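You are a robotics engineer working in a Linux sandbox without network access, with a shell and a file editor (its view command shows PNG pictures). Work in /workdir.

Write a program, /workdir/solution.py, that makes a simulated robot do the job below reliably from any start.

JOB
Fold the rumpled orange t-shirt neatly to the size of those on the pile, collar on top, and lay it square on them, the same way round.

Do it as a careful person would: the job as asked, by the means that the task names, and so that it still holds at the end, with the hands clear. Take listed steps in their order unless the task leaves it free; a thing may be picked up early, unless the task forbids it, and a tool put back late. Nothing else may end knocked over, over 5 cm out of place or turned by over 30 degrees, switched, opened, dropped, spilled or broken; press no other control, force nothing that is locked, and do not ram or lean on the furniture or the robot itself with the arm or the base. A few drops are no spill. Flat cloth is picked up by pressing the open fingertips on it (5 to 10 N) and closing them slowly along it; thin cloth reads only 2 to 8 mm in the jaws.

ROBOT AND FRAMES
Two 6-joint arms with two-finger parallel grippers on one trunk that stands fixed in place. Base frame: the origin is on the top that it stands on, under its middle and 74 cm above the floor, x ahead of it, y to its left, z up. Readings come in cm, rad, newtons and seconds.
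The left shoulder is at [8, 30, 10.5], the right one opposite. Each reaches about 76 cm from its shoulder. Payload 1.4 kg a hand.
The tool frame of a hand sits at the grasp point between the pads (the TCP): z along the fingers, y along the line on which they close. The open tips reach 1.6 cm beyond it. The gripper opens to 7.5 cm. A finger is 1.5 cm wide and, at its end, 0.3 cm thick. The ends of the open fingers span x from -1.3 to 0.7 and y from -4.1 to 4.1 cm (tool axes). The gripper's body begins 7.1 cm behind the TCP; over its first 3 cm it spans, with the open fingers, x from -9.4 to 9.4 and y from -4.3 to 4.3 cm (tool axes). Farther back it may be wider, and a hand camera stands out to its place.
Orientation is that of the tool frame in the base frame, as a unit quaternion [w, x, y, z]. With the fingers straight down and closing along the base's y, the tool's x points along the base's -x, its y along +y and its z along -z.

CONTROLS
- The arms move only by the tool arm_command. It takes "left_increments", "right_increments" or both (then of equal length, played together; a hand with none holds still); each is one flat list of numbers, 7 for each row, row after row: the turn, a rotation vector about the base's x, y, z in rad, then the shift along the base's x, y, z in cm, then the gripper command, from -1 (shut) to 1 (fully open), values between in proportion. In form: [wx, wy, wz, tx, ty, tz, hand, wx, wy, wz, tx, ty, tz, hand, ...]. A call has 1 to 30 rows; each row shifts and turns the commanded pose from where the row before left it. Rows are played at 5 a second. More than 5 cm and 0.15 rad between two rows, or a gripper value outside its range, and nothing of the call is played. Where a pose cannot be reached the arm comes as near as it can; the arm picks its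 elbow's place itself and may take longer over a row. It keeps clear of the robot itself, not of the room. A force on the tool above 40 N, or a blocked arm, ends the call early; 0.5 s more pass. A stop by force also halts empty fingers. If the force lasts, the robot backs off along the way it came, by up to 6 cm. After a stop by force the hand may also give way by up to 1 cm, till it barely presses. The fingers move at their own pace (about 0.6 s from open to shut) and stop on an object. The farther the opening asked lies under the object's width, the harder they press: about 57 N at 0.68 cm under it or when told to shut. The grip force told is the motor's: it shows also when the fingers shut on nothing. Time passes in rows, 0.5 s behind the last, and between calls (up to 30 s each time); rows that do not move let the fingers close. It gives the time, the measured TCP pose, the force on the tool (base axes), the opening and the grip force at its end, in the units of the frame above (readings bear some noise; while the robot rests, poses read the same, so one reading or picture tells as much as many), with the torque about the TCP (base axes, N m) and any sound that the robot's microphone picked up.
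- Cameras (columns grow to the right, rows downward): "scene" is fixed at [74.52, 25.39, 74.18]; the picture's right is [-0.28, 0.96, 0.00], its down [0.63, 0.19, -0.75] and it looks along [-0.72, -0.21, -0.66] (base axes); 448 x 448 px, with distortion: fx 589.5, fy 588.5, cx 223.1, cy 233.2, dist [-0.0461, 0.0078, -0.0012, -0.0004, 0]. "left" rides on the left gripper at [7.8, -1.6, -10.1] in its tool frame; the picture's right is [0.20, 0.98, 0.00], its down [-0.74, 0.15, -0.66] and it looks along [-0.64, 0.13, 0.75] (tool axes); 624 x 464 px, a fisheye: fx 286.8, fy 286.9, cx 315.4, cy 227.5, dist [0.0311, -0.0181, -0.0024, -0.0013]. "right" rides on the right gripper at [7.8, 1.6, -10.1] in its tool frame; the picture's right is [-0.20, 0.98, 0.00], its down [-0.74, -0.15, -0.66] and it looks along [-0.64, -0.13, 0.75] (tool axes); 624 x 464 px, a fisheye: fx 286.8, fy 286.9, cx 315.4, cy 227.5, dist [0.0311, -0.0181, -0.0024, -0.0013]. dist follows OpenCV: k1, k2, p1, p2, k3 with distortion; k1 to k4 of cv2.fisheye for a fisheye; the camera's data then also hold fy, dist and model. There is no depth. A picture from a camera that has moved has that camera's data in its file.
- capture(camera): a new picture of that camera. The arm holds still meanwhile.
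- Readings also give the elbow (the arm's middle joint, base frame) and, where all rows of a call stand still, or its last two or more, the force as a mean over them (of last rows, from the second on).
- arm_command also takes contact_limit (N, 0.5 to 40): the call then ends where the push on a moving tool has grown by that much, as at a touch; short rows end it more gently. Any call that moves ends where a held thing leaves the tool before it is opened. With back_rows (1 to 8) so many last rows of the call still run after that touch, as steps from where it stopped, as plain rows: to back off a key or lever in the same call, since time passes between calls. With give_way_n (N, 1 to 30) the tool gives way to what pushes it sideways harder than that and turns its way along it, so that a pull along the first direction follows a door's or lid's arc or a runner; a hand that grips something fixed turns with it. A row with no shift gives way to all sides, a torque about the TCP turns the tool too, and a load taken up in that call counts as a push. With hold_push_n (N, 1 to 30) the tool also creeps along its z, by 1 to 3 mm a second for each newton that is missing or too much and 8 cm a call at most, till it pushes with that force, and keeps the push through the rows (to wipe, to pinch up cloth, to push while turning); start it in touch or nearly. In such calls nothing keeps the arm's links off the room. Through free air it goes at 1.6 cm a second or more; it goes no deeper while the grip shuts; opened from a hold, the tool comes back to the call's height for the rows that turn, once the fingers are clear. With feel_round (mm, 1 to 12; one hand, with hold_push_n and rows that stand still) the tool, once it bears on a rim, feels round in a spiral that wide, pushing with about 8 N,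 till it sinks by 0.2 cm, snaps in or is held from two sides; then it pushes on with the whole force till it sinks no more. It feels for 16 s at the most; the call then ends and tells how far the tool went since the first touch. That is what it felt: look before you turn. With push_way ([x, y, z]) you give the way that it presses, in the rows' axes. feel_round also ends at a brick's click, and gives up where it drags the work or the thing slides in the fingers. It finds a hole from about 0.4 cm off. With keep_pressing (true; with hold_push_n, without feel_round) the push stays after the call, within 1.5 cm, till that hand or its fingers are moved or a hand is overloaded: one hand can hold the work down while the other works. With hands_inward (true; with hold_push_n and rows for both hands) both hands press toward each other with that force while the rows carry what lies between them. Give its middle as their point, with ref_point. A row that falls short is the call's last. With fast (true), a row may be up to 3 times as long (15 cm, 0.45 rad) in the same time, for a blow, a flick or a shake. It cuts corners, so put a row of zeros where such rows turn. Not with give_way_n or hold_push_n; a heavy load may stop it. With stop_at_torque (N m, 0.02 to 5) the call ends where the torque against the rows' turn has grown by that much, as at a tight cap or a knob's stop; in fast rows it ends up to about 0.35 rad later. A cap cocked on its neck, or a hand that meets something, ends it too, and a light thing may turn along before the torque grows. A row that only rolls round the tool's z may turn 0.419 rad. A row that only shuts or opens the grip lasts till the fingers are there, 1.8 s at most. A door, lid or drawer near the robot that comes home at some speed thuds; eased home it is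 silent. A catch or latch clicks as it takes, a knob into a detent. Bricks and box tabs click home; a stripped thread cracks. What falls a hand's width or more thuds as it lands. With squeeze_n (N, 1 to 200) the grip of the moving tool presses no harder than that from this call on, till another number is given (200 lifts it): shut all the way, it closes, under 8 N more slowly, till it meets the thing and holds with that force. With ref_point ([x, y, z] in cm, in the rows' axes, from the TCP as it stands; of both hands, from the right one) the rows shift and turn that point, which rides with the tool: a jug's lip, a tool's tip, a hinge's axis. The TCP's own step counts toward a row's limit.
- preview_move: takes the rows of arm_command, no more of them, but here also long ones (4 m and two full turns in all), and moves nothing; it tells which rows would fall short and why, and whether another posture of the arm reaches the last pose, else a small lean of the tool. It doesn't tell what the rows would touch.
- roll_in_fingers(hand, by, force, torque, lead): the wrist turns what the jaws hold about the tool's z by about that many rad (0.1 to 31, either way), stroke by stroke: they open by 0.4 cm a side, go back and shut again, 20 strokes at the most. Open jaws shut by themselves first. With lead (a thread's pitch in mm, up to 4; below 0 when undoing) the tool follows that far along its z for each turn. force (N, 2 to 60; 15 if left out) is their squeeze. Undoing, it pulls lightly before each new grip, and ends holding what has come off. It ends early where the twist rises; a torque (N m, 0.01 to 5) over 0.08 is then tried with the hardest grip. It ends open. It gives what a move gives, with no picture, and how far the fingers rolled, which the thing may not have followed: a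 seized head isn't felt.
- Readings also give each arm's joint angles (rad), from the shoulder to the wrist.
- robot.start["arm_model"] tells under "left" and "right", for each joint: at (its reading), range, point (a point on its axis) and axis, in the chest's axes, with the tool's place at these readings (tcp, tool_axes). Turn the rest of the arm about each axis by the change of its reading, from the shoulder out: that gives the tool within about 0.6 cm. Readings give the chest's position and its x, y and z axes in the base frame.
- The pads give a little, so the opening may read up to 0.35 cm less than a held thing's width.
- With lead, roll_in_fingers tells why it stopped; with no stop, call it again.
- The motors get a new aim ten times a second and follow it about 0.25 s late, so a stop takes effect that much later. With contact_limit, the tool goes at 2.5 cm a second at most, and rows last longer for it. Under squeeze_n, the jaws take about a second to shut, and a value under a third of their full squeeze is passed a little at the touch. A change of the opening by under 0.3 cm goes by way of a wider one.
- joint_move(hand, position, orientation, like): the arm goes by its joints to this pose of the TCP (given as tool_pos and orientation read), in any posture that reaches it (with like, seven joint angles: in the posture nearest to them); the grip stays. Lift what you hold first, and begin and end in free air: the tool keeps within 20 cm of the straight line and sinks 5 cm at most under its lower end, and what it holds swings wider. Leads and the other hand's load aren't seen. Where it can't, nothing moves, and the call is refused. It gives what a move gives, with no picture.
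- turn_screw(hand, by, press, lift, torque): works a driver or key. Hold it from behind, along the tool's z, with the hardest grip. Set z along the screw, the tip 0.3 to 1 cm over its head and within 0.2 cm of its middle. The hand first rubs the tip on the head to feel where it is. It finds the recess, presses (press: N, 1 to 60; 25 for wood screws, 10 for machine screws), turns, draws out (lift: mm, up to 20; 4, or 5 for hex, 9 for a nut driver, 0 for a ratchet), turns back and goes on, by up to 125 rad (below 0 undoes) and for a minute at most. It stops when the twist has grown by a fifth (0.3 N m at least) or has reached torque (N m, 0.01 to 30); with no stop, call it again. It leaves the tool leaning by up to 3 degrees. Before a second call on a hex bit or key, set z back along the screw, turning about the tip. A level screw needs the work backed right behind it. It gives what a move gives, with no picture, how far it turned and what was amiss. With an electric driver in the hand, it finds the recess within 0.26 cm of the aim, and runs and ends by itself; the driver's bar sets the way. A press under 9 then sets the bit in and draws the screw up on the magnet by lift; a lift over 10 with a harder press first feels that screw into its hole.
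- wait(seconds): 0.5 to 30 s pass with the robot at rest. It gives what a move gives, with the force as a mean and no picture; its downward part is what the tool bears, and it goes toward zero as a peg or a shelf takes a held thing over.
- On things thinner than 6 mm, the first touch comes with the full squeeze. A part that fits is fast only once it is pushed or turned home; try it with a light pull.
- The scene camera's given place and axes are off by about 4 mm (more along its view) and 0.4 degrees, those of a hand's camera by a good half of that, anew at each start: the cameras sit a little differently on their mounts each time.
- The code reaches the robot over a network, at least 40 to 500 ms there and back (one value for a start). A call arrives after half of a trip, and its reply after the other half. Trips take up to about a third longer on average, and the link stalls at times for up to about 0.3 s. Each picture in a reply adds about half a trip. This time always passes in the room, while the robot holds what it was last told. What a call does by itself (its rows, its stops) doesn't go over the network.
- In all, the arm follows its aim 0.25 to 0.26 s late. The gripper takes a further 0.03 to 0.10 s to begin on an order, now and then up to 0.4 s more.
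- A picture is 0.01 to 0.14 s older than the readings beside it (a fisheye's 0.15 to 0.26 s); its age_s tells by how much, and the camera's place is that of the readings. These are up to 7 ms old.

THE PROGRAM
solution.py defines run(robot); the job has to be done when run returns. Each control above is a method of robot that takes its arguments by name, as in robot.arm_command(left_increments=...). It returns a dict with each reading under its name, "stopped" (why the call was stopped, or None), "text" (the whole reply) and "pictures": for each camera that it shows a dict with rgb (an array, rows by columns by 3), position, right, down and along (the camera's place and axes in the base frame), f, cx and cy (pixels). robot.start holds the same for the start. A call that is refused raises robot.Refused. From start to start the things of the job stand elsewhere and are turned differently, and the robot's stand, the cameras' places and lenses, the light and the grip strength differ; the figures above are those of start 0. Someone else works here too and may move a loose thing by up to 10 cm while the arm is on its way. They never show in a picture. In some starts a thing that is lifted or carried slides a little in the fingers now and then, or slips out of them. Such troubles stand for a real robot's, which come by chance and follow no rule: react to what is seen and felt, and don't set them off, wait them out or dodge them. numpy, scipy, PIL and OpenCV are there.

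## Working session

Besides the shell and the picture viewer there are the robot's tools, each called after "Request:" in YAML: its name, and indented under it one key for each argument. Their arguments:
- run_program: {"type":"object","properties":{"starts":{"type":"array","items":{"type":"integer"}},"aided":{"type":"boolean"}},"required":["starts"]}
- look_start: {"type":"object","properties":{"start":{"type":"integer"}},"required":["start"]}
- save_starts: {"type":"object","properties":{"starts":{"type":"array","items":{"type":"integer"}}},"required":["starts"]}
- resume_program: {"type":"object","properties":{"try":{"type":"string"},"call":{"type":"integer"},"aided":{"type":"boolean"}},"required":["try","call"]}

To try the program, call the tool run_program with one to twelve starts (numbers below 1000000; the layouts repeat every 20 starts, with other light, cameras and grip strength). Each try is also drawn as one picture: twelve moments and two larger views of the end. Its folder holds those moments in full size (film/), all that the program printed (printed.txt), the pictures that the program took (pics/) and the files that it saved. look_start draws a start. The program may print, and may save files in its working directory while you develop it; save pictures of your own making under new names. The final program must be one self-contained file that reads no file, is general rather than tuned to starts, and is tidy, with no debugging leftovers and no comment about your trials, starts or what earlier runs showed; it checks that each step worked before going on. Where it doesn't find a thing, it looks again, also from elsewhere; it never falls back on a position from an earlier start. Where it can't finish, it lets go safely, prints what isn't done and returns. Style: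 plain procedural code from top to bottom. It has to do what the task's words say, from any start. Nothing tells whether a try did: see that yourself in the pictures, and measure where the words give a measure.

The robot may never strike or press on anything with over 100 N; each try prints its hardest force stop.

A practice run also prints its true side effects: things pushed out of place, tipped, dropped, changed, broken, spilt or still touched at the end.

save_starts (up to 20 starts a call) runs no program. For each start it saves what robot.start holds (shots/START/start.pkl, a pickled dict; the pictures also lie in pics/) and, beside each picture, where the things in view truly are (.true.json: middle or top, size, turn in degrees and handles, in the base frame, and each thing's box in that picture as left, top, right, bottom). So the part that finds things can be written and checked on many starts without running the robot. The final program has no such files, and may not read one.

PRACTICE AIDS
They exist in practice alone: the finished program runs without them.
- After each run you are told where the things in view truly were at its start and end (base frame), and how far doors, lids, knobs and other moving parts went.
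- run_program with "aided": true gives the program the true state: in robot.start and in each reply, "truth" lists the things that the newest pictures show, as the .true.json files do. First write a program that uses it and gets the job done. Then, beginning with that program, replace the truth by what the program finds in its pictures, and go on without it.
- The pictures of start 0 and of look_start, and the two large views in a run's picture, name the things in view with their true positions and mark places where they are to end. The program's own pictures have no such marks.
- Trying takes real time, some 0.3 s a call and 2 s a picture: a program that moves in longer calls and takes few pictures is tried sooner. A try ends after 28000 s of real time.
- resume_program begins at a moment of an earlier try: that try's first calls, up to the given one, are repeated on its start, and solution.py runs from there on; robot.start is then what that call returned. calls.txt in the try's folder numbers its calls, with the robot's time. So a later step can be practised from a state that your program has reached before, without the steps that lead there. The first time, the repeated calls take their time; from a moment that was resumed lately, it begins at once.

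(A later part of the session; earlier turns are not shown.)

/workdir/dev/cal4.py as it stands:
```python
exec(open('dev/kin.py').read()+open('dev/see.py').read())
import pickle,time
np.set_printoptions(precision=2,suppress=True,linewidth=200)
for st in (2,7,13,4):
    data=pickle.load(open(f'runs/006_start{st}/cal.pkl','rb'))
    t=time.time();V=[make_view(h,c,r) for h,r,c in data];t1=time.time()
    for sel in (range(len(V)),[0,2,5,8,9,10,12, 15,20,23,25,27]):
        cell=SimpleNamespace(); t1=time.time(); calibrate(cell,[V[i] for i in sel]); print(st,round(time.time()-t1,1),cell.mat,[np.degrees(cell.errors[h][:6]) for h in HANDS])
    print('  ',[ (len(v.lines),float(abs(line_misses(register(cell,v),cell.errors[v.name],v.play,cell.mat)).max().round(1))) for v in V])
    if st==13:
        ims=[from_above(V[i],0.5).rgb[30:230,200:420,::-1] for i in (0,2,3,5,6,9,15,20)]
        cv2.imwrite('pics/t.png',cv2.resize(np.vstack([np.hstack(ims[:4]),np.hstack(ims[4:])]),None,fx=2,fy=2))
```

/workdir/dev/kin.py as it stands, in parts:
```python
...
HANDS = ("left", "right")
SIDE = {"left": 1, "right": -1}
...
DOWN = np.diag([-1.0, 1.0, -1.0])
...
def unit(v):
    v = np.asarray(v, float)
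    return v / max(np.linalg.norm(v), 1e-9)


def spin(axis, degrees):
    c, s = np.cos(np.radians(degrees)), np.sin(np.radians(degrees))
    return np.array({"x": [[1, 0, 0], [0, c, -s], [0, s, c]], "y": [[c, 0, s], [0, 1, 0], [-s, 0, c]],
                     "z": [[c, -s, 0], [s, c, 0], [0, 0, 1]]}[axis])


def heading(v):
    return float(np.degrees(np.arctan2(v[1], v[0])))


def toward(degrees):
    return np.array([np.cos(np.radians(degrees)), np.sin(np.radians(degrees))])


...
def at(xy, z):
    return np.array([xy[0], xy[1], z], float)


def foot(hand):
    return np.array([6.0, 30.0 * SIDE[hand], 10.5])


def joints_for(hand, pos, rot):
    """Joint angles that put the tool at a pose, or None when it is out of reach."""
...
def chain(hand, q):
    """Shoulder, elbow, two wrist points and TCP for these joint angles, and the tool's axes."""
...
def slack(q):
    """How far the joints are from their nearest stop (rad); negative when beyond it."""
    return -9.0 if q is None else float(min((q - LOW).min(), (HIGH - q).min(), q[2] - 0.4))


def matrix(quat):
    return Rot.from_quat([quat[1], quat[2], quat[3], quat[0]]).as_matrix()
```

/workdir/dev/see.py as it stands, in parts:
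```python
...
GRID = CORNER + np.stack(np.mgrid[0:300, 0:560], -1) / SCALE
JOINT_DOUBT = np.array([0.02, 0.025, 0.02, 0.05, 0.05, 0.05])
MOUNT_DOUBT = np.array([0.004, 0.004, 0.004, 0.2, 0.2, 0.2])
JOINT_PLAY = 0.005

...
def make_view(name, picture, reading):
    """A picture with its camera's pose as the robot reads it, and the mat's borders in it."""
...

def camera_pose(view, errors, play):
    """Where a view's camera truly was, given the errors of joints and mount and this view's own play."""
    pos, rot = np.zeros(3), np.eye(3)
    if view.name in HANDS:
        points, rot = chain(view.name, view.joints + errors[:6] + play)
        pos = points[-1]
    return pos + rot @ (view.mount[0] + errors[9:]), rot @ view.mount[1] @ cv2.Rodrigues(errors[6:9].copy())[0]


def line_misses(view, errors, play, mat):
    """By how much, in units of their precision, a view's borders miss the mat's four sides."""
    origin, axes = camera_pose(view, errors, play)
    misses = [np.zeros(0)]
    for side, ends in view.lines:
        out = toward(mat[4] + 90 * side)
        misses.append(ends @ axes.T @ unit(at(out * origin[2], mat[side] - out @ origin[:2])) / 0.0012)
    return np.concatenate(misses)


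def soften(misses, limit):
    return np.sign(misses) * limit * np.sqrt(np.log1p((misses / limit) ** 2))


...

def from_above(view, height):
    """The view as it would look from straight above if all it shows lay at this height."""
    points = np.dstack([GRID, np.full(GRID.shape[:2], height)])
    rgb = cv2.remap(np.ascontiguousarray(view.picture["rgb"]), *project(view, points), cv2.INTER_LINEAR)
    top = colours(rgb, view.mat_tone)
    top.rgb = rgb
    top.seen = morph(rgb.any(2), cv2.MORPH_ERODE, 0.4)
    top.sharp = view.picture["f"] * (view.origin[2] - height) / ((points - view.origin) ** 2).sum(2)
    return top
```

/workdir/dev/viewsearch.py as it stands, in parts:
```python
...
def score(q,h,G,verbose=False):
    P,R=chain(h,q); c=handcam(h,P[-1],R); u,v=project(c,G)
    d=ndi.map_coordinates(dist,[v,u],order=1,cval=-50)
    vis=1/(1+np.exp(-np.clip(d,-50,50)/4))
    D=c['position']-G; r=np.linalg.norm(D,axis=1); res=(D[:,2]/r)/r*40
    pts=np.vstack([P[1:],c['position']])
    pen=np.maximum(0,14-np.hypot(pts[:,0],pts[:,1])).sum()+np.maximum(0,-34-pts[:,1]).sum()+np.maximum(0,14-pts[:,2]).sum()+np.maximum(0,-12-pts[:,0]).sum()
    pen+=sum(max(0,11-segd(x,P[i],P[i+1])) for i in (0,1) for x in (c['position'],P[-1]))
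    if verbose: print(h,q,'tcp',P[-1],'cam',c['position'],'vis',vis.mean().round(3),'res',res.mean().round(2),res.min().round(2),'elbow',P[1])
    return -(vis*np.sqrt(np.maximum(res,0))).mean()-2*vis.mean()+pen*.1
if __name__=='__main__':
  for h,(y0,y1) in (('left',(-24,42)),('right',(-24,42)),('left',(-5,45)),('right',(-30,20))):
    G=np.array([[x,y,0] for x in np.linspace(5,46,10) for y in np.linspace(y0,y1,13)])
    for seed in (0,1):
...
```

View /workdir/pics/t.png

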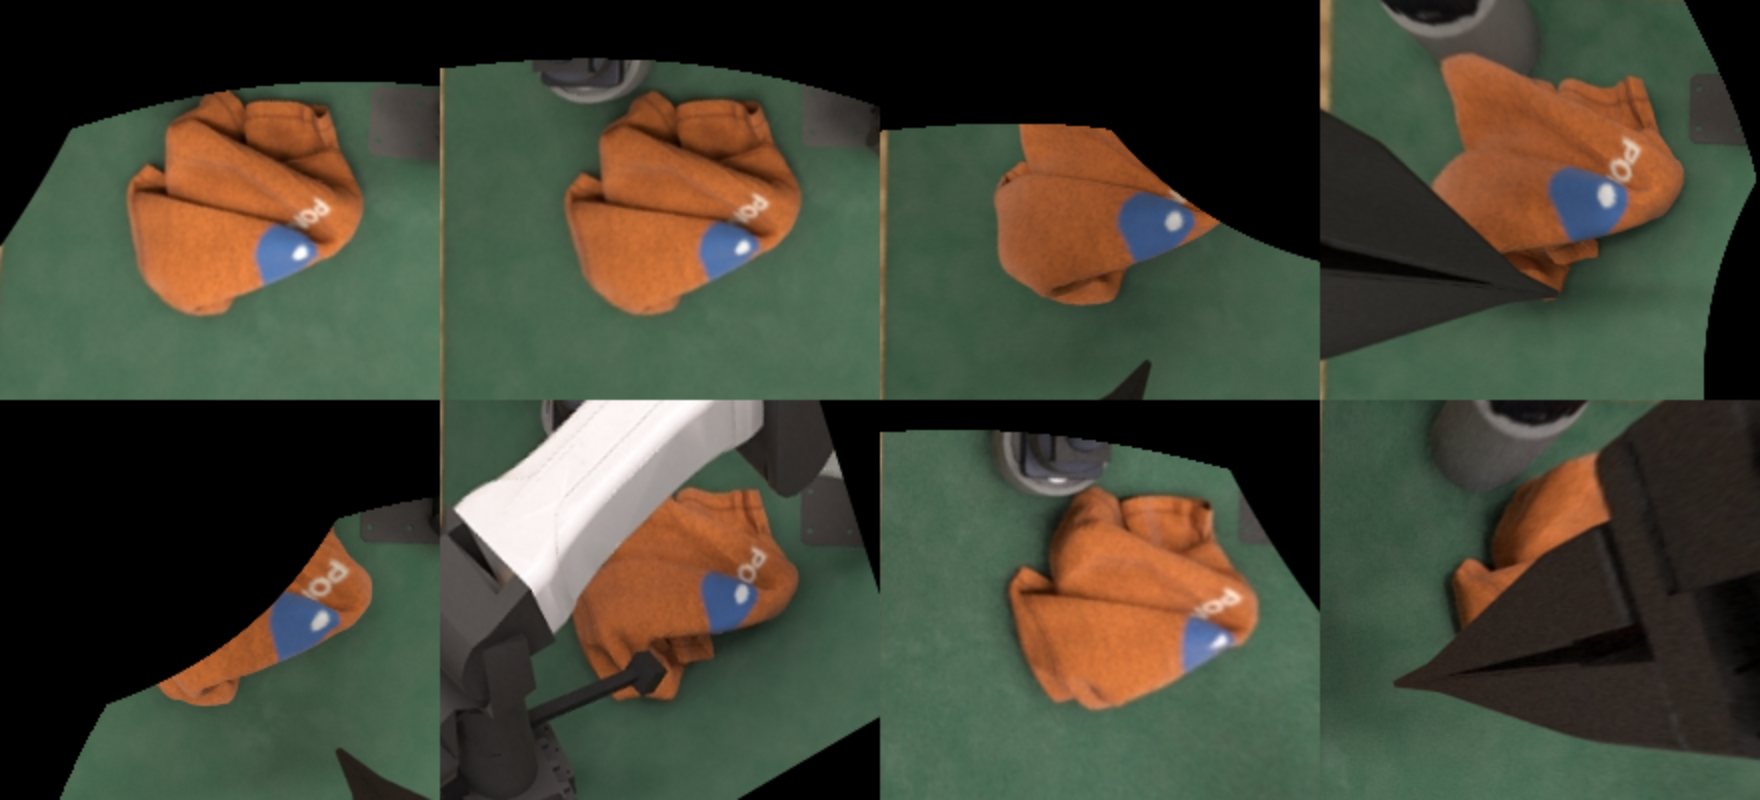

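```bash
cd /workdir; python3 - <<'E'
s=open('dev/see.py').read()
a=s.index('def soften'); b=s.index('def from_above')
s=s[:a]+'''def slopes(function, x):
    value = function(x)
    return value, np.array([(function(x + 1e-5 * step) - value) / 1e-5 for step in np.eye(len(x))]).T


def distrust(misses, limit):
    """A variance for each miss that grows fast for borders which miss by more than the limit."""
    return np.repeat(1 + (misses.reshape(-1, 2) ** 2).mean(1) ** 2 / limit ** 4 * (1 + limit ** 2), 2)


def calibrate(cell, views):
    """Finds the joints' offsets, the cameras' mounts and the mat's sides that fit all views together."""
    names = HANDS + ("scene",)
    doubt = np.r_[JOINT_DOUBT, MOUNT_DOUBT, JOINT_DOUBT, MOUNT_DOUBT, JOINT_DOUBT, 1.7 * MOUNT_DOUBT, [99.0] * 4, 0.3]
    x = np.r_[np.zeros(36), [25.0] * 4, 0.0]
    for limit in (None, None, None, None, 150, 80, 50, 30, 20, 20):
        weight, pull = np.diag(doubt ** -2.0), -x / doubt ** 2
        for view in (view for view in views if view.lines):
            own = np.r_[12 * names.index(view.name) + np.arange(12), 36:41]
            misses, slope = slopes(lambda v: line_misses(view, v[:12], np.zeros(6), v[12:]), x[own])
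            noise = np.diag(distrust(misses, limit) if limit else 400 + misses ** 2 / 4)
            trust = np.linalg.inv(noise + JOINT_PLAY ** 2 * slope[:, :6] @ slope[:, :6].T)
            weight[np.ix_(own, own)] += slope.T @ trust @ slope
            pull[own] -= slope.T @ trust @ misses
            if view.name in HANDS:
                tip, slope = slopes(lambda v: chain(view.name, view.joints + v)[0][-1], x[own[:6]])
                weight[np.ix_(own[:6], own[:6])] += slope.T @ slope / 1.5 ** 2
                pull[own[:6]] -= slope.T @ (tip - chain(view.name, view.joints)[0][-1]) / 1.5 ** 2
        x = x + np.linalg.solve(weight, pull)
    cell.errors, cell.mat = dict(zip(names, x[:36].reshape(3, 12))), x[36:]


def register(cell, view):
    """Corrects a view's pose by the calibration and by the mat's borders that it shows."""
    errors, play = cell.errors[view.name], np.zeros(6)
    for limit in (40, 20, 8, 4) if view.name in HANDS and view.lines else ():
        misses, slope = slopes(lambda v: line_misses(view, errors, v, cell.mat), play)
        trusted = slope.T / distrust(misses, limit)
        play = play - np.linalg.solve(trusted @ slope + np.eye(6) / JOINT_PLAY ** 2,
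                                      trusted @ misses + play / JOINT_PLAY ** 2)
    view.origin, view.axes = camera_pose(view, errors, play)
    view.play = play
    return view


'''+s[b:]
open('dev/see.py','w').write(s)
E
python3 dev/cal4.py
```

```text
2 1.2 [43.07 37.01  4.83 20.92  0.38] [array([-0.36,  0.28, -0.44,  1.02,  0.58, -0.09]), array([ 0.78, -0.04,  0.25, -1.21,  0.86,  1.46])]
2 0.5 [43.13 37.04  4.81 20.93  0.09] [array([-0.31,  0.26, -0.53,  1.11,  0.75, -0.32]), array([ 0.54,  0.07,  0.11, -1.06,  0.98,  1.57])]
   [(2, 0.3), (4, 1.1), (3, 0.9), (3, 0.2), (4, 0.3), (3, 0.3), (2, 0.5), (2, 1.0), (2, 0.3), (4, 0.3), (3, 0.8), (2, 0.9), (2, 0.6), (2, 27.1), (2, 0.4), (2, 0.2), (3, 1.9), (2, 0.2), (3, 1.1), (4, 0.3), (3, 0.5), (2, 0.1), (4, 1.2), (2, 0.3), (4, 0.3), (3, 0.5), (2, 0.5), (2, 0.4), (2, 0.1), (2, 0.6)]
7 0.7 [42.87 42.18  5.08 15.92  0.2 ] [array([-1.1 ,  0.07,  0.28,  1.03, -2.35, -1.11]), array([ 0.46,  0.1 ,  0.13, -0.37,  0.5 ,  0.05])]
7 0.3 [42.93 42.25  5.17 15.91  0.06] [array([-1.19, -0.21,  0.51,  1.05, -2.26, -1.32]), array([ 0.3 ,  0.04, -0.11, -0.02,  0.65,  0.09])]
   [(3, 0.8), (4, 1.3), (3, 0.8), (3, 0.9), (3, 0.6), (3, 0.5), (2, 0.3), (2, 1.8), (2, 0.4), (2, 0.1), (2, 0.1), (2, 0.3), (2, 0.8), (2, 29.0), (2, 1.0), (2, 0.2), (3, 1.7), (2, 0.3), (3, 0.6), (3, 0.7), (3, 0.3), (2, 0.2), (3, 0.4), (2, 0.0), (3, 0.7), (3, 0.4), (2, 0.5), (2, 0.4), (2, 0.4), (2, 0.6)]
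13 0.8 [43.13 42.11  5.16 15.82 -0.75] [array([ 1.94, -1.99,  2.34, -3.77,  2.18, -0.76]), array([-0.61,  0.94, -1.04,  2.37,  1.15,  0.21])]
13 0.3 [42.93 41.61  5.61 16.   -0.3 ] [array([ 2.29, -1.51,  2.06, -3.54,  1.88,  0.08]), array([-0.68,  0.56, -0.72,  2.51,  1.19, -0.24])]
   [(3, 31.9), (3, 111.5), (3, 43.1), (2, 0.9), (2, 0.4), (3, 2.3), (2, 2.1), (2, 2.7), (2, 3.1), (2, 0.4), (2, 0.3), (2, 1.0), (2, 0.9), (2, 40.4), (2, 1.0), (2, 0.5), (3, 1.0), (2, 0.4), (3, 0.8), (3, 2.3), (3, 0.6), (2, 0.5), (1, 0.3), (2, 0.6), (3, 2.3), (4, 826.1), (2, 0.1), (2, 0.4), (2, 0.6), (2, 0.3)]
4 0.7 [42.99 41.74  4.99 16.03 -0.51] [array([ 0.22, -0.78,  0.84, -1.45, -0.64,  4.38]), array([-0.75,  1.25, -1.05,  3.4 ,  1.15,  1.88])]
4 0.3 [43.11 41.63  5.07 16.47 -0.32] [array([ 0.34, -0.35,  0.37, -1.14, -0.62,  4.68]), array([-1.22,  0.07,  0.14,  3.24,  1.51,  1.26])]
   [(3, 1.5), (4, 1.7), (3, 23.9), (3, 0.5), (4, 0.6), (3, 0.4), (3, 812.4), (2, 0.8), (2, 0.9), (4, 0.6), (2, 0.6), (2, 0.6), (2, 0.0), (2, 1.1), (2, 0.2), (2, 1.5), (3, 5.0), (2, 1.1), (3, 1.5), (4, 0.6), (3, 16.8), (2, 0.5), (3, 0.9), (2, 0.5), (4, 0.6), (4, 772.1), (2, 8.5), (2, 0.7), (2, 40.6), (2, 0.7)]
```

```bash
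cd /workdir; cat > dev/cal5.py <<'E'
exec(open('dev/kin.py').read()+open('dev/see.py').read())
import pickle,time
np.set_printoptions(precision=2,suppress=True,linewidth=200)
def grav(h,q):
    def U(q):
        P,R=chain(h,q); cam=P[-1]+R@[7.8,0,-10]
        return np.array([1.0*P[1][2]+0.7*P[2][2]+0.4*P[3][2]+0.7*(P[3]+R@[0,0,7])[2]+0.1*cam[2]])*0.0981
    return slopes(U,q)[1][0]
for st,sh in ((13,0),(4,0),(7,0),(2,-5)):
    data=pickle.load(open(f'runs/006_start{st}/cal.pkl','rb')); mat=np.array([43,42+sh,5,16-sh,0])
    for h in HANDS:
        V=[make_view(hh,c,r) for hh,r,c in data if hh==h]; prev=np.array([0,.43,1.3,1.42,1.56,0])
        for v in V:
            m=line_misses(v,np.zeros(12),0,mat).reshape(-1,2); v.lines=[l for l,k in zip(v.lines,m) if abs(k).max()<200]
            v.g=grav(h,v.joints); v.dir=np.sign(v.joints-prev); prev=v.joints
        q0=np.array([0,.43,1.3,1.42,1.56,0])
        out=[]
        for name in ('A','base','grav','sgrav','gain','dir','mount','dir+grav+base'):
            def res(x,pri=True):
                o=[]
                for v in V:
                    dq=0
                    if 'sgrav'==name: dq=np.tanh(v.g*20)*x[12:18]
                    elif 'grav' in name: dq=v.g*x[12:18]
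                    if 'gain' in name: dq=(v.joints-q0)*x[12:18]
                    if 'dir' in name: dq=dq+v.dir*x[18:24]
                    org,ax=camera_pose(v,x[:12],dq)
                    if 'base' in name:
                        M=Rot.from_rotvec(x[24:27]).as_matrix(); org=foot(h)+M@(org-foot(h))+x[27:30]; ax=M@ax
                    for side,ends in v.lines:
                        u=toward(90*side); o.append(ends@ax.T@unit(at(u*org[2],mat[side]-u@org[:2]))/.0012)
                o=np.concatenate(o)
                return np.r_[o/4,x/np.r_[JOINT_DOUBT,MOUNT_DOUBT*(10 if name=='mount' else 1),[.05]*15,[2]*3]] if pri else o
            x=least_squares(res,np.zeros(30),max_nfev=8).x; out.append(f'{name} {res(x,False).std():.1f}')
        print(st,h,out,'\n     ',np.degrees(x[:6]),'g',np.degrees(x[12:18]),'d',np.degrees(x[18:24]),'b',np.degrees(x[24:27]),x[27:])
E
python3 dev/cal5.py
```

```text
13 left ['A 20.5', 'base 17.8', 'grav 16.8', 'sgrav 17.6', 'gain 16.8', 'dir 17.5', 'mount 20.3', 'dir+grav+base 12.7'] 
      [-0.18 -6.01  0.34 -2.17  0.4  -3.14] g [-0.   -0.25 -0.02  1.1  -0.05 11.47] d [-0.4  -0.73 -0.8  -0.73  0.72  0.43] b [2.04 2.05 1.12] [-1.11 -1.3  -1.28]
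13 right ['A 5.4', 'base 2.1', 'grav 4.6', 'sgrav 5.3', 'gain 4.6', 'dir 4.0', 'mount 5.3', 'dir+grav+base 0.8'] 
      [ 0.04 -0.18 -0.1   2.38  0.78  0.45] g [ 0.   -0.08 -0.09 -0.39 -0.48 -0.42] d [-0.16 -0.05 -0.    0.05  0.02 -0.06] b [ 0.07 -0.83  0.26] [ 0.96 -0.03 -0.16]
4 left ['A 7.6', 'base 5.6', 'grav 6.0', 'sgrav 6.3', 'gain 5.8', 'dir 7.3', 'mount 7.5', 'dir+grav+base 3.6'] 
      [-0.03 -1.49 -0.8  -1.48 -1.54  4.22] g [ 0.   -0.08 -0.38  0.1   1.37 -1.18] d [-0.3   0.08 -0.27 -0.28  0.04  0.17] b [ 0.59 -0.31  0.21] [-0.37  0.47 -0.26]
4 right ['A 8.1', 'base 2.3', 'grav 7.3', 'sgrav 8.0', 'gain 6.8', 'dir 5.4', 'mount 7.9', 'dir+grav+base 1.0'] 
      [0.04 0.27 0.02 3.51 0.56 2.53] g [ 0.   -0.07 -0.07 -0.48  0.29  0.09] d [-0.19 -0.05  0.01 -0.06 -0.09 -0.02] b [-0.07 -0.93  0.24] [ 1.54 -0.27 -0.16]
7 left ['A 6.9', 'base 1.8', 'grav 6.2', 'sgrav 6.6', 'gain 5.7', 'dir 6.0', 'mount 6.9', 'dir+grav+base 0.6'] 
      [-0.11 -0.08 -0.15  1.31 -2.77 -0.82] g [-0.   -0.08 -0.14 -0.17 -0.58  0.34] d [-0.15  0.    0.04  0.03 -0.03 -0.03] b [ 0.06 -1.02  0.69] [ 0.69  0.11 -0.36]
7 right ['A 3.2', 'base 2.2', 'grav 2.4', 'sgrav 2.9', 'gain 2.6', 'dir 2.6', 'mount 3.0', 'dir+grav+base 1.2'] 
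      [-0.    0.07 -0.13 -0.33  0.05 -0.18] g [-0.   -0.06 -0.12 -0.34 -1.65 -0.04] d [-0.14  0.03  0.03 -0.   -0.13 -0.06] b [ 0.18 -1.08 -0.01] [-0.05 -0.03  0.08]
2 left ['A 5.8', 'base 2.1', 'grav 5.4', 'sgrav 5.7', 'gain 5.0', 'dir 4.5', 'mount 5.7', 'dir+grav+base 1.1'] 
      [ 0.    0.2  -0.51  0.93  0.22  0.04] g [-0.   -0.09 -0.11 -0.43 -2.14 -1.23] d [-0.18  0.03  0.05  0.    0.   -0.03] b [-0.02 -1.12 -0.  ] [ 0.39 -0.01 -0.07]
2 right ['A 3.8', 'base 1.8', 'grav 2.5', 'sgrav 3.2', 'gain 2.7', 'dir 3.5', 'mount 3.8', 'dir+grav+base 0.7'] 
      [ 0.02  0.26 -0.18 -1.33  0.2   1.28] g [-0.   -0.06 -0.16 -0.18 -1.14 -0.27] d [-0.14 -0.02 -0.01 -0.02 -0.05 -0.03] b [ 0.1  -1.31  0.15] [-0.39 -0.11  0.08]
```

```bash
cd /workdir; python3 - <<'E'
s=open('dev/see.py').read()
s=s.replace("JOINT_DOUBT = np.array([0.02, 0.025, 0.02, 0.05, 0.05, 0.05])","JOINT_DOUBT = np.array([0.006, 0.008, 0.008, 0.05, 0.05, 0.05])")
s=s.replace("JOINT_PLAY = 0.005","FOOT_DOUBT = np.array([0.006, 0.02, 0.005, 1.0, 0.7, 0.4])\nJOINT_PLAY = 0.003")
a=s.index('def camera_pose'); b=s.index('def line_misses')
s=s[:a]+'''def true_pose(hand, joints, errors):
    """Where a tool truly is at these joint readings. The errors: six of joints, six of camera, six of the foot."""
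    points, rot = chain(hand, joints + errors[:6])
    lean = cv2.Rodrigues(errors[12:15].copy())[0]
    return foot(hand) + errors[15:] + lean @ (points[-1] - foot(hand)), lean @ rot


def camera_pose(view, errors, play):
    """Where a view's camera truly was, given the lasting errors and the joints' play in this view."""
    pos, rot = true_pose(view.name, view.joints + play, errors) if view.name in HANDS else (np.zeros(3), np.eye(3))
    return pos + rot @ (view.mount[0] + errors[9:12]), rot @ view.mount[1] @ cv2.Rodrigues(errors[6:9].copy())[0]


'''+s[b:]
a=s.index('def calibrate'); b=s.index('def register')
s=s[:a]+'''def calibrate(cell, views):
    """Finds the errors of arms and cameras, and the mat's sides, that fit all views together."""
    names = HANDS + ("scene",)
    arm = np.r_[JOINT_DOUBT, MOUNT_DOUBT, FOOT_DOUBT]
    doubt = np.r_[arm, arm, 1.7 * arm, [99.0] * 4, 0.5]
    x = np.r_[np.zeros(54), [25.0] * 4, 0.0]
    for limit in (None, None, None, None, 150, 100, 70, 50, 30, 20, 15):
        weight, pull = np.diag(doubt ** -2.0), -x / doubt ** 2
        for view in (view for view in views if view.lines):
            own = np.r_[18 * names.index(view.name) + np.arange(18), 54:59]
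            misses, slope = slopes(lambda v: line_misses(view, v[:18], np.zeros(6), v[18:]), x[own])
            noise = np.diag(distrust(misses, limit) if limit else 400 + misses ** 2 / 4)
            trust = np.linalg.inv(noise + JOINT_PLAY ** 2 * slope[:, :6] @ slope[:, :6].T)
            weight[np.ix_(own, own)] += slope.T @ trust @ slope
            pull[own] -= slope.T @ trust @ misses
        x = x + np.linalg.solve(weight, pull)
    cell.errors, cell.mat = dict(zip(names, x[:54].reshape(3, 18))), x[54:]


'''+s[b:]
open('dev/see.py','w').write(s)
s=open('dev/cal4.py').read()
s=s.replace("[np.degrees(cell.errors[h][:6]) for h in HANDS]","*[np.r_[np.degrees(cell.errors[h][[3,4,5,13]]),cell.errors[h][15:],true_pose(h,q0,cell.errors[h])[0]-chain(h,q0)[0][-1]].round(1) for h in HANDS]").replace("for st in","q0=np.array([0,.43,1.3,1.42,1.56,0])\nfor st in")
s+='''        for v in V[:3]: print([l[0] for l in v.lines],line_misses(v,cell.errors[v.name],v.play,cell.mat))
        cv2.imwrite('pics/t.png',np.hstack([from_above(v,0).rgb[...,::-1] for v in V[:3]]))
'''
open('dev/cal4.py','w').write(s)
E
python3 dev/cal4.py
```

```text
2 1.1 [42.85 36.96  5.02 20.86 -0.08] [ 1.2  0.2  0.  -1.   0.4  0.1 -0.4 -0.1  0.2  0. ] [-1.3  0.4  1.3 -1.1 -0.6 -0.  -0.1 -0.2  0.  -0. ]
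2 0.4 [43.14 36.88  4.88 21.12 -0.08] [ 1.2  0.3  0.1 -0.8  0.6 -0.  -0.2  0.1  0.1  0.2] [-1.1  0.5  1.3 -0.8 -0.3 -0.2  0.1  0.1 -0.3  0.1]
   [(2, 0.2), (4, 1.5), (3, 1.5), (3, 0.4), (4, 0.2), (3, 0.5), (2, 0.7), (2, 0.9), (2, 0.5), (4, 0.2), (3, 0.3), (2, 0.7), (2, 0.5), (2, 0.8), (2, 0.3), (2, 0.4), (3, 2.3), (2, 0.5), (3, 0.7), (4, 0.3), (3, 0.5), (2, 0.3), (4, 0.5), (2, 0.1), (4, 0.3), (3, 0.5), (2, 0.6), (2, 0.4), (2, 0.3), (2, 0.7)]
7 0.9 [42.87 42.03  5.02 15.86 -0.2 ] [ 1.6 -2.7 -0.8 -1.   0.7  0.2 -0.5 -0.  -0.2 -0.1] [-0.3  0.4 -0.  -0.6 -0.2  0.  -0.1 -0.1 -0.1 -0.2]
7 0.4 [42.68 42.13  5.36 15.88 -0.21] [ 1.7 -2.7 -0.8 -1.   0.5  0.3 -0.4 -0.3 -0.1  0.1] [-0.2  0.6  0.1 -0.2 -0.4 -0.1  0.1 -0.3 -0.2  0. ]
   [(3, 0.8), (4, 1.5), (3, 0.8), (3, 0.8), (3, 0.2), (3, 0.3), (2, 0.3), (2, 0.7), (2, 0.8), (2, 0.2), (2, 0.2), (2, 0.6), (2, 0.2), (2, 0.4), (2, 0.3), (2, 0.2), (3, 2.2), (2, 0.4), (3, 0.8), (3, 0.2), (3, 0.4), (2, 0.4), (3, 0.6), (2, 0.1), (3, 0.2), (3, 0.4), (2, 0.7), (2, 0.6), (2, 0.9), (2, 0.9)]
13 0.9 [43.12 42.03  5.02 15.96 -0.02] [-3.2  1.6 -1.6 -0.6 -1.3 -0.3 -0.3  0.   0.1 -0.3] [ 2.5  0.8  0.4 -0.6  1.1 -0.  -0.3  0.1 -0.1 -0. ]
13 0.4 [43.24 42.45  5.28 16.01 -0.06] [-3.3  1.5 -1.8 -0.6 -1.2 -0.1 -0.2  0.1  0.3 -0.1] [ 2.4  0.9  0.4 -0.5  1.1 -0.1 -0.   0.1 -0.2  0.2]
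   [(3, 41.2), (3, 110.2), (3, 33.4), (2, 0.4), (2, 0.1), (3, 0.4), (2, 0.9), (2, 0.8), (2, 0.2), (2, 0.2), (2, 0.1), (2, 1.1), (2, 0.1), (2, 0.6), (2, 0.2), (2, 0.4), (3, 2.4), (2, 0.6), (3, 0.5), (3, 2.7), (3, 0.3), (2, 0.4), (1, 0.2), (2, 0.3), (3, 2.8), (4, 825.9), (2, 0.5), (2, 0.5), (2, 0.8), (2, 0.6)]
[0, 1, 3] [ 41.17 -24.4   30.34  13.   -11.54 -34.21]
[0, 3, 1] [  26.78  -46.17  -69.09 -110.16   70.56   51.25]
[0, 3, 1] [-21.54  25.58 -33.35   5.43  -1.01  22.5 ]
4 0.9 [42.78 42.07  5.29 15.94 -0.18] [-1.5 -0.6  4.5 -0.2 -0.7  0.5  0.1 -0.1 -0.  -0. ] [ 3.7  0.7  2.7 -0.8  1.3 -0.2 -0.4 -0.3 -0.1 -0. ]
4 0.4 [42.84 41.96  5.21 16.29 -0.03] [-1.5 -0.5  4.8  0.  -0.7  0.4  0.1 -0.  -0.1 -0.1] [ 3.8  0.8  2.5 -0.7  1.3 -0.5 -0.2 -0.4 -0.5  0.3]
   [(3, 2.7), (4, 1.8), (3, 18.9), (3, 1.1), (4, 0.3), (3, 0.2), (3, 811.9), (2, 1.3), (2, 0.2), (4, 0.4), (2, 0.1), (2, 1.5), (2, 0.1), (2, 1.6), (2, 0.3), (2, 0.5), (3, 3.4), (2, 0.8), (3, 0.4), (4, 0.8), (3, 0.6), (2, 0.3), (3, 0.8), (2, 0.6), (4, 0.8), (4, 772.6), (2, 0.8), (2, 0.5), (2, 0.4), (2, 0.4)]
```

View /workdir/pics/t.png

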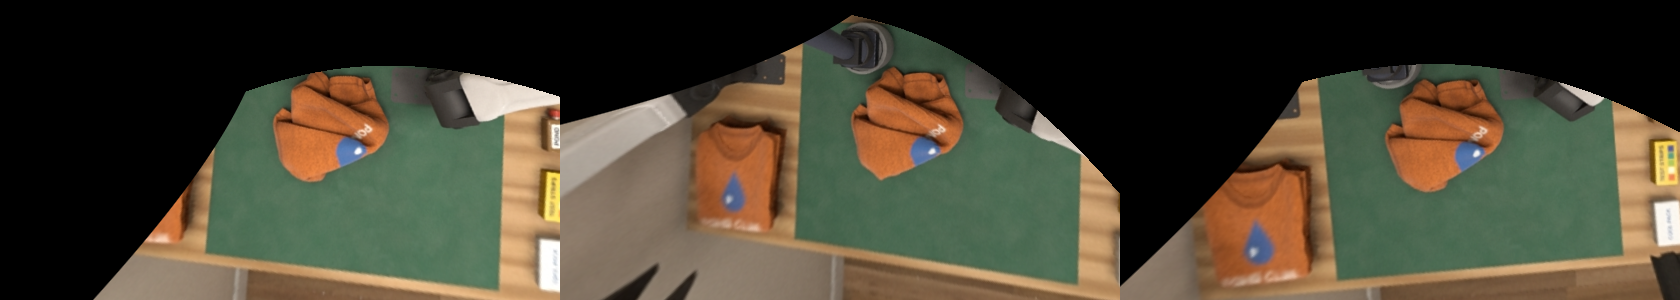

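```bash
cd /workdir; cat > dev/cal6.py <<'E'
exec(open('dev/kin.py').read()+open('dev/see.py').read())
import pickle,time
np.set_printoptions(precision=2,suppress=True,linewidth=200)
for st in (13,4,7):
    data=pickle.load(open(f'runs/006_start{st}/cal.pkl','rb'))
    V=[make_view(h,c,r) for h,r,c in data]; cell=SimpleNamespace(); calibrate(cell,V[3:15]+V[18:])
    for i in (0,1,2,15,16):
        v=V[i]; e=cell.errors[v.name]; o=''
        for sg in ([.003]*3+[.1]*3,[.1]*6):
            r=least_squares(lambda y:np.r_[line_misses(v,e,y,cell.mat),y/sg],np.zeros(6)); o+=f' {np.degrees(r.x).round(1)} {r.cost:.1f}'
        print(st,i,v.name,o)
E
python3 dev/cal6.py
```

```text
13 0 left  [-0.  -0.1 -0.3 -0.2  1.2  5. ] 12.9 [-7.9  0.9 -1.2 -0.1 -5.7  1.2] 7.2
13 1 left  [-0.  -0.1  0.2 -5.4  0.2  3.2] 10.6 [-2.8 -1.7  1.4 -5.6 -2.2  1.7] 1.6
13 2 left  [ 0.  -0.2 -0.4  1.7 -4.2 -3.7] 9.0 [ 3.8 -0.4 -0.9  1.1 -0.9 -1.4] 0.3
13 15 right  [-0.  -0.  -0.  -0.   0.3 -0.1] 1.1 [-0.2 -1.4 -0.3  0.9  0.  -0.1] 0.0
13 16 right  [-0.1 -0.4 -0.3  0.3  0.1  0.1] 10.7 [-0.5 -0.5 -1.3  1.3 -0.2 -0.2] 0.1
4 0 left  [-0.  -0.2 -0.3  0.   0.7  1.3] 6.7 [-1.5 -0.7 -0.6  0.4 -0.7  0.5] 0.6
4 1 left  [-0.  -0.2 -0.1 -0.8  0.2  0.3] 6.2 [-4.1 -0.9  0.2 -0.5 -3.2 -2. ] 3.0
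4 2 left  [ 0.  -0.2 -0.3  1.4 -2.1 -2.8] 5.5 [ 2.4 -0.7 -0.6  1.2 -0.1 -1.3] 0.2
4 15 right  [-0.  -0.  -0.  -0.1  0.2  0.2] 0.9 [-0.2 -1.3 -0.3  0.7 -0.1  0. ] 0.0
4 16 right  [-0.1 -0.4 -0.3  0.4 -0.   0.1] 11.9 [-0.3 -0.4 -1.7  1.7 -0.1 -0. ] 0.1
7 0 left  [ 0.  -0.2 -0.3 -0.1  0.1 -0.1] 4.6 [ 0.8 -0.9 -0.2  0.3  0.6  0.4] 0.4
7 1 left  [ 0.  -0.3 -0.4  0.1  0.2  0.1] 7.3 [ 1.3 -0.8 -0.4  0.3  1.1  0.8] 0.4
7 2 left  [ 0.  -0.2 -0.2 -0.1  0.1  0. ] 3.7 [ 1.  -0.9 -0.3 -0.1  1.   0.7] 0.1
7 15 right  [-0.  -0.  -0.  -0.4  0.7 -0. ] 0.7 [-0.4 -1.1 -0.3  0.5  0.3 -0.2] 0.0
7 16 right  [-0.1 -0.4 -0.3  0.1  0.5  0. ] 13.0 [ 0.  -0.7 -1.5  1.2  0.6  0. ] 0.1
```

```bash
cd /workdir; python3 - <<'E'
s=open('dev/cal5.py').read()
s=s.replace("('A','base','grav','sgrav','gain','dir','mount','dir+grav+base')","('base','M2','M3','M3+base','M3+grav','M3+grav+dir')")
s=s.replace("            v.g=grav","            v.J=slopes(lambda q:chain(h,q)[0][-1],v.joints)[1]; v.Ji=np.linalg.inv(v.J[:,:3])\n            v.g=grav")
s=s.replace("                    org,ax=","""                    if 'M2' in name: dq=dq+np.r_[v.Ji@x[27:30],0,0,0]
                    if 'M3' in name: dq=dq-np.r_[v.Ji@v.J[:,3:]@x[3:6],0,0,0]*(1+x[30])
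                    org,ax=""").replace("[2]*3]]","[2]*3,.3]]").replace("np.zeros(30)","np.zeros(31)")
open('dev/cal5.py','w').write(s)
E
python3 dev/cal5.py
```

```text
Traceback (most recent call last):
  File "/workdir/dev/cal5.py", line 14, in <module>
    m=line_misses(v,np.zeros(12),0,mat).reshape(-1,2); v.lines=[l for l,k in zip(v.lines,m) if abs(k).max()<200]
      ~~~~~~~~~~~^^^^^^^^^^^^^^^^^^^^^^
  File "<string>", line 244, in line_misses
  File "<string>", line 238, in camera_pose
  File "<string>", line 232, in true_pose
cv2.error: OpenCV(4.12.0) /io/opencv/modules/calib3d/src/calibration_base.cpp:131: error: (-2:Unspecified error) in function 'void cv::Rodrigues(cv::InputArray, cv::OutputArray, cv::OutputArray)'
> Input matrix must be 1x3 or 3x1 for a rotation vector, or 3x3 for a rotation matrix:
>     '((srcSz == Size(3, 1) || srcSz == Size(1, 3)) && srccn == 1) || (srcSz == Size(1, 1) && srccn == 3) || (srcSz == Size(3, 3) && srccn == 1)'
> where
>     'srcSz' is [1 x 0]
```

```bash
cd /workdir; sed -i 's/line_misses(v,np.zeros(12)/line_misses(v,np.zeros(18)/; s/camera_pose(v,x\[:12\],dq)/camera_pose(v,np.r_[x[:12],np.zeros(6)],dq)/' dev/cal5.py; python3 dev/cal5.py
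```

```text
13 left ['base 18.0', 'M2 19.3', 'M3 20.0', 'M3+base 17.1', 'M3+grav 17.2', 'M3+grav+dir 15.7'] 
      [ 0.92 -0.69  0.81 -4.51  1.85 -0.57] g [ 0.    0.07 -0.24  1.94  2.6   5.75] d [-0.13 -0.7  -0.85 -0.57 -0.02  0.15] b [0. 0. 0.] [ 0.    0.    0.   -0.44]
13 right ['base 2.3', 'M2 3.5', 'M3 5.5', 'M3+base 2.2', 'M3+grav 4.9', 'M3+grav+dir 3.9'] 
      [-0.32 -0.41 -0.64  2.69  1.5   0.36] g [ 0.   -0.15  0.05 -0.68  1.73 -0.02] d [-0.2  -0.16  0.13  0.03 -0.04 -0.11] b [0. 0. 0.] [ 0.    0.    0.   -0.68]
4 left ['base 5.6', 'M2 6.7', 'M3 7.0', 'M3+base 5.4', 'M3+grav 6.2', 'M3+grav+dir 5.9'] 
      [-0.09 -1.31 -0.14 -1.13 -0.8   4.23] g [ 0.   -0.13 -0.15 -0.02  0.79 -1.06] d [-0.09  0.01 -0.06 -0.18 -0.    0.24] b [0. 0. 0.] [ 0.    0.    0.   -0.62]
4 right ['base 2.5', 'M2 5.9', 'M3 8.2', 'M3+base 2.4', 'M3+grav 7.5', 'M3+grav+dir 4.8'] 
      [-0.77 -0.28 -0.59  4.21  1.48  1.87] g [ 0.   -0.2   0.21 -1.14  2.95 -0.58] d [-0.15 -0.22  0.18 -0.46 -0.27 -0.05] b [0. 0. 0.] [ 0.    0.    0.   -0.77]
7 left ['base 1.9', 'M2 5.7', 'M3 7.0', 'M3+base 2.0', 'M3+grav 6.6', 'M3+grav+dir 5.5'] 
      [-1.1   0.08 -0.21  0.73 -2.25 -1.19] g [-0.   -0.11  0.06 -0.88 -2.3   0.5 ] d [-0.26 -0.04  0.33  0.14  0.12 -0.06] b [0. 0. 0.] [ 0.    0.    0.   -0.99]
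7 right ['base 2.4', 'M2 2.3', 'M3 3.0', 'M3+base 2.3', 'M3+grav 2.6', 'M3+grav+dir 1.9'] 
      [-0.16 -0.17 -0.33 -0.47  0.39 -0.11] g [-0.   -0.06 -0.04 -0.25 -1.44 -0.05] d [-0.15 -0.02  0.1  -0.02  0.   -0.03] b [0. 0. 0.] [0.   0.   0.   0.04]
2 left ['base 2.3', 'M2 4.7', 'M3 5.9', 'M3+base 2.2', 'M3+grav 5.6', 'M3+grav+dir 4.4'] 
      [-0.37 -0.26 -0.06  0.62  0.73  0.04] g [-0.   -0.13  0.06 -0.71 -2.34 -0.68] d [-0.31 -0.07  0.31  0.17  0.13 -0.09] b [0. 0. 0.] [ 0.    0.    0.   -0.22]
2 right ['base 2.1', 'M2 2.7', 'M3 3.3', 'M3+base 2.2', 'M3+grav 2.6', 'M3+grav+dir 2.2'] 
      [ 0.01 -0.2  -0.43 -1.22  0.63  1.28] g [ 0.   -0.05 -0.09  0.01 -0.89  0.19] d [-0.14 -0.04  0.06 -0.03 -0.01  0.05] b [-0.  0.  0.] [ 0.   0.   0.  -0.2]
```

```bash
cd /workdir; python3 - <<'E'
s=open('dev/viewsearch.py').read()
s=s.replace("    if verbose:","    pen+=max(0,13-np.linalg.norm((P[3]-foot(h))[:2]))+max(0,-33-P[1][1])*3\n    if verbose:").replace("np.clip(d,-50,50)/4","np.clip(d-8,-50,50)/4").replace("np.linspace(5,46,10)","np.linspace(3,45,10)").replace("HIGH-.1","HIGH-.12")
open('dev/viewsearch.py','w').write(s)
E
python3 dev/viewsearch.py
cat > dev/mot.py <<'E'


# ---------------------------------------------------------------- moving

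TIP = 1.6
WIDEST = 7.5


class Trouble(Exception):
    """A step that cannot be done as planned."""


def read_joints(cell, hand, tip, rot):
    """The joint readings at which the fingertips truly are at this pose, or None near a joint's stop."""
    errors = cell.errors[hand]
    lean = cv2.Rodrigues(errors[12:15].copy())[0]
    q = joints_for(hand, foot(hand) + lean.T @ (tip - TIP * rot[:, 2] - foot(hand) - errors[15:]), lean.T @ rot)
    return q - errors[:6] if slack(q) > 0.01 and slack(q - errors[:6]) > 0.04 else None


def tip_pose(cell, hand, q=None):
    pos, rot = true_pose(hand, cell.aim[hand] if q is None else q, cell.errors[hand])
    return pos + TIP * rot[:, 2], rot


def measured_joints(cell, hand):
    q = joints_for(hand, cell.reading[hand + "_tool_pos"], matrix(cell.reading[hand + "_orientation"]))
    return np.delete(cell.reading[hand + "_joint angles"], 2) if q is None else q


def facing(yaw, lean=0.0):
    """Fingers down, the hand's camera looking along yaw, the fingertips leaning that way too."""
    return spin("z", yaw) @ spin("y", -lean) @ DOWN


def follow(cell, hand, tips, rots):
    """Joints along a path of fingertip poses; the tool leans outward, smoothly, as far as it has to."""
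    def joints(i, lean):
        out = heading(tips[i] - foot(hand))
        return read_joints(cell, hand, tips[i], spin("z", out) @ spin("y", -lean) @ spin("z", -out) @ rots[i])

    count = np.arange(len(tips))
    needed = np.array([next((lean for lean in range(0, 130, 2) if joints(i, lean) is not None), 0) for i in count])
    path = [joints(i, (needed - 7 * abs(count - i)).max()) for i in count]
    path = [joints(i, needed[i]) if q is None else q for i, q in enumerate(path)]
    if any(q is None for q in path):
        raise Trouble(f"the {hand} hand cannot reach along its way")
    return path


def play(cell, paths, gaps=None, rest=0, **options):
    """Plays joint paths, one row a step or more where a step is long. A gap is a number or one for each step."""
    steps = max(len(path) for path in paths.values()) + rest
    gaps = {hand: np.atleast_1d((gaps or {}).get(hand, cell.gap[hand])) for hand in paths}
    states = [{hand: np.r_[cell.aim[hand], cell.gap[hand]] for hand in paths}]
    for i in range(steps):
        old = states[-1]
        new = {hand: np.r_[path[min(i, len(path) - 1)], gaps[hand][min(i, len(gaps[hand]) - 1)]]
               for hand, path in paths.items()}
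        for pieces in range(1, 99):
            between = [{hand: old[hand] + (new[hand] - old[hand]) * k / pieces for hand in paths}
                       for k in range(pieces + 1)]
            rows = np.array([row_between(hand, a[hand], b[hand])
                             for a, b in zip(between, between[1:]) for hand in paths])
            if np.linalg.norm(rows[:, :3], axis=1).max() < 0.149 and np.linalg.norm(rows[:, 3:6], axis=1).max() < 4.95:
                break
        states += between[1:]
    for first in range(0, len(states) - 1, 30):
        part = states[first:first + 31]
        rows = {hand + "_increments": [v for a, b in zip(part, part[1:]) for v in row_between(hand, a[hand], b[hand])]
                for hand in paths}
        cell.reading = cell.robot.arm_command(**rows, **options)
        astray = False
        for hand in paths:
            cell.aim[hand], cell.gap[hand] = part[-1][hand][:6], part[-1][hand][6]
            astray |= np.linalg.norm(chain(hand, cell.aim[hand])[0][-1] - cell.reading[hand + "_tool_pos"]) > 3.5
        if cell.reading["stopped"] or astray:
            for hand in paths:
                cell.aim[hand] = measured_joints(cell, hand)
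            raise Trouble(cell.reading["stopped"] or "a move fell short")


def row_between(hand, old, new):
    (before, old_rot), (after, new_rot) = chain(hand, old), chain(hand, new)
    return [float(v) for v in (*Rot.from_matrix(new_rot @ old_rot.T).as_rotvec(), *(after[-1] - before[-1]),
                               np.clip(2 * new[6] / WIDEST - 1, -1, 1))]


def plan(cell, ways, pace, turns=None, starts=None):
    """Joint paths that lead fingertips through waypoints, both hands in step, at most pace cm a step."""
    poses = {hand: tip_pose(cell, hand, (starts or cell.aim)[hand]) for hand in ways}
    knots = {hand: np.vstack([poses[hand][0], way]) for hand, way in ways.items()}
    lengths = np.max([np.linalg.norm(np.diff(way, axis=0), axis=1) for way in knots.values()], 0) + 1e-6
    marks = np.r_[0, np.cumsum(lengths)]
    shares = np.linspace(0, 1, int(np.ceil(marks[-1] / pace)) + 1)[1:]
    paths = {}
    for hand, (_, rot) in poses.items():
        tips = np.array([np.interp(shares * marks[-1], marks, column) for column in knots[hand].T]).T
        turn = Rot.from_matrix((turns or {}).get(hand, rot) @ rot.T).as_rotvec()
        paths[hand] = follow(cell, hand, tips, Rot.from_rotvec(np.outer(shares, turn)).as_matrix() @ rot)
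    return paths


def glide(cell, ways, pace=3.0, turns=None, **how):
    play(cell, plan(cell, ways, pace, turns), **how)


def look(cell, name):
    return make_view(name, cell.robot.capture(camera=name)["pictures"][name], cell.reading)
E
cat > dev/dbg.py <<'E'


# ---------------------------------------------------------------- practice only
import time as _time, pickle as _pickle
np.set_printoptions(precision=2, suppress=True, linewidth=220)
DBG = SimpleNamespace(n=0, truth=None, t0=_time.time(), k=0)
def log(*a):
    with open('log.txt', 'a') as f: print(*a, file=f)
def shirt():
    return DBG.truth
def _truth(r):
    for x in r.get('truth') or []:
        if x['name'] == 'orange t-shirt': DBG.truth = x; return {k: x[k] for k in x if k not in ('name', 'box')}
class Spy:
    def __init__(self, robot):
        self.robot = robot; self.start = robot.start; self.Refused = robot.Refused; _truth(robot.start); self.cell = None
    def __getattr__(self, k):
        def f(**kw):
            DBG.n += 1; r = getattr(self.robot, k)(**kw); log('#', DBG.n, k, r['text'][:300].replace('\n', ' ') if k == 'preview_move' else ''); return r
        return f
    def capture(self, camera):
        DBG.n += 1; r = self.robot.capture(camera=camera); log('#', DBG.n, 'cap', camera, _truth(r) or ''); return r
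    def arm_command(self, **kw):
        DBG.n += 1; r = self.robot.arm_command(**kw); s = ''
        for h in HANDS:
            if h + '_increments' in kw:
                rows = np.reshape(kw[h + '_increments'], (-1, 7)); want = chain(h, self.cell.aim[h])[0][-1] + rows[:, 3:6].sum(0)
                q = joints_for(h, r[h + '_tool_pos'], matrix(r[h + '_orientation']))
                s += f" | {h[0]} tip {tip_pose(self.cell, h, q)[0].round(1)} err {(r[h + '_tool_pos'] - want).round(1)} F {np.round(r[h + '_ft_force'])} gap {r[h + '_finger_gap']}"
        extra = [l for l in r['text'].split('\n') if not l.startswith(('left_', 'right_', 'chest', 'clock', 'left joints', 'right joints', 'stops so', 'hardest'))]
        log('#', DBG.n, 't', r['clock'], 'real', round(_time.time() - DBG.t0), 'rows', len(rows), s, *extra)
        return r
def dump(name, obj):
    _pickle.dump(obj, open(f'{DBG.n:03d}_{name}.pkl', 'wb'))
def show(name, rgb):
    cv2.imwrite(f'{DBG.n:03d}_{name}.jpg', np.ascontiguousarray(rgb[..., ::-1]), [cv2.IMWRITE_JPEG_QUALITY, 93])
E
```

```text
left [-1.05  0.57  1.46  1.41  0.64  1.34] tcp [37.57 53.18 14.21] cam [36.37 57.74 26.17] vis 0.972 res 0.39 0.12 elbow [14.07 44.08 32.74]
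left [-1.07  0.6   1.44  1.41  0.61  1.33] tcp [37.56 54.03 14.01] cam [36.01 58.89 25.81] vis 0.978 res 0.38 0.12 elbow [14.15 44.81 32.29]
right [ 0.66 -0.26  1.15  1.41  0.85  1.14] tcp [14.94 -5.45 43.08] cam [  7.03 -12.58  50.28] vis 0.936 res 0.56 0.29 elbow [  2.19 -32.94  36.01]
right [ 0.64 -0.25  1.1   1.4   0.86  1.23] tcp [15.68 -5.31 44.56] cam [  7.57 -12.09  51.88] vis 0.936 res 0.55 0.3 elbow [  2.42 -32.68  36.09]
left [-1.14  0.54  1.43  1.41  0.74  1.33] tcp [34.75 56.14 14.18] cam [34.02 59.51 26.57] vis 0.971 res 0.48 0.18 elbow [12.55 44.2  33.1 ]
left [-1.08  0.56  1.4   1.41  0.76  1.34] tcp [36.36 55.02 14.09] cam [35.98 58.29 26.52] vis 0.969 res 0.49 0.18 elbow [13.52 44.11 32.89]
right [ 0.52 -0.3   1.19  1.41  1.15  1.55] tcp [22.19 -8.25 41.9 ] cam [13.49 -9.73 51.26] vis 0.901 res 0.65 0.46 elbow [  0.99 -32.88  35.73]
right [ 0.47 -0.32  1.23  1.41  1.08  1.49] tcp [21.84 -8.84 41.54] cam [ 13.12 -10.76  50.79] vis 0.899 res 0.66 0.45 elbow [  0.36 -32.87  35.55]
```

```bash
cd /workdir; python3 - <<'E'
s=open('dev/viewsearch.py').read()
s=s.replace("    if verbose:","    pen+=max(0,(19 if h=='left' else 10)-SIDE[h]*P[-1][1])+max(0,44-c['position'][2])\n    if verbose:").replace("(('left',(-24,42)),('right',(-24,42)),('left',(-5,45)),('right',(-30,20)))","(('left',(-8,42)),('left',(0,42)),('right',(-40,20)),('right',(-40,12)))")
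open('dev/viewsearch.py','w').write(s)
E
python3 dev/viewsearch.py
```

```text
left [-1.    0.09  1.3   1.41  0.84  1.81] tcp [36.42 50.98 31.31] cam [34.84 50.99 44.07] vis 0.866 res 0.53 0.27 elbow [ 8.4  33.74 36.79]
left [-0.19 -0.42  1.38  1.42  1.36 -1.94] tcp [31.42 35.56 37.1 ] cam [24.87 44.22 43.98] vis 0.858 res 0.61 0.34 elbow [-2.6  28.32 34.61]
left [-0.94 -0.1   1.43  1.41  0.99  1.79] tcp [33.99 46.66 31.43] cam [33.29 44.84 44.14] vis 0.895 res 0.63 0.36 elbow [ 5.62 29.48 36.77]
left [-0.82  0.08  1.27  1.41  0.94  1.69] tcp [38.95 45.76 31.35] cam [37.42 43.99 44.  ] vis 0.895 res 0.62 0.35 elbow [ 8.81 33.02 36.81]
right [ 0.4  -0.36  1.26  1.42  1.03  1.45] tcp [ 21.6  -10.13  41.45] cam [ 12.73 -12.06  50.56] vis 0.84 res 0.64 0.44 elbow [ -0.75 -32.84  35.2 ]
right [ 0.44 -0.34  1.25  1.42  1.2   1.61] tcp [ 23.8  -10.54  40.84] cam [ 15.33 -10.54  50.51] vis 0.834 res 0.65 0.46 elbow [ -0.26 -32.93  35.35]
right [ 0.39 -0.37  1.35  1.41  1.18  1.52] tcp [ 23.92 -11.25  38.02] cam [ 15.7  -10.99  47.91] vis 0.832 res 0.69 0.48 elbow [ -0.91 -32.87  35.14]
right [ 0.4  -0.37  1.34  1.41  1.18  1.51] tcp [ 23.82 -11.32  38.19] cam [ 15.47 -11.02  47.97] vis 0.834 res 0.69 0.48 elbow [ -0.92 -32.91  35.13]
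```

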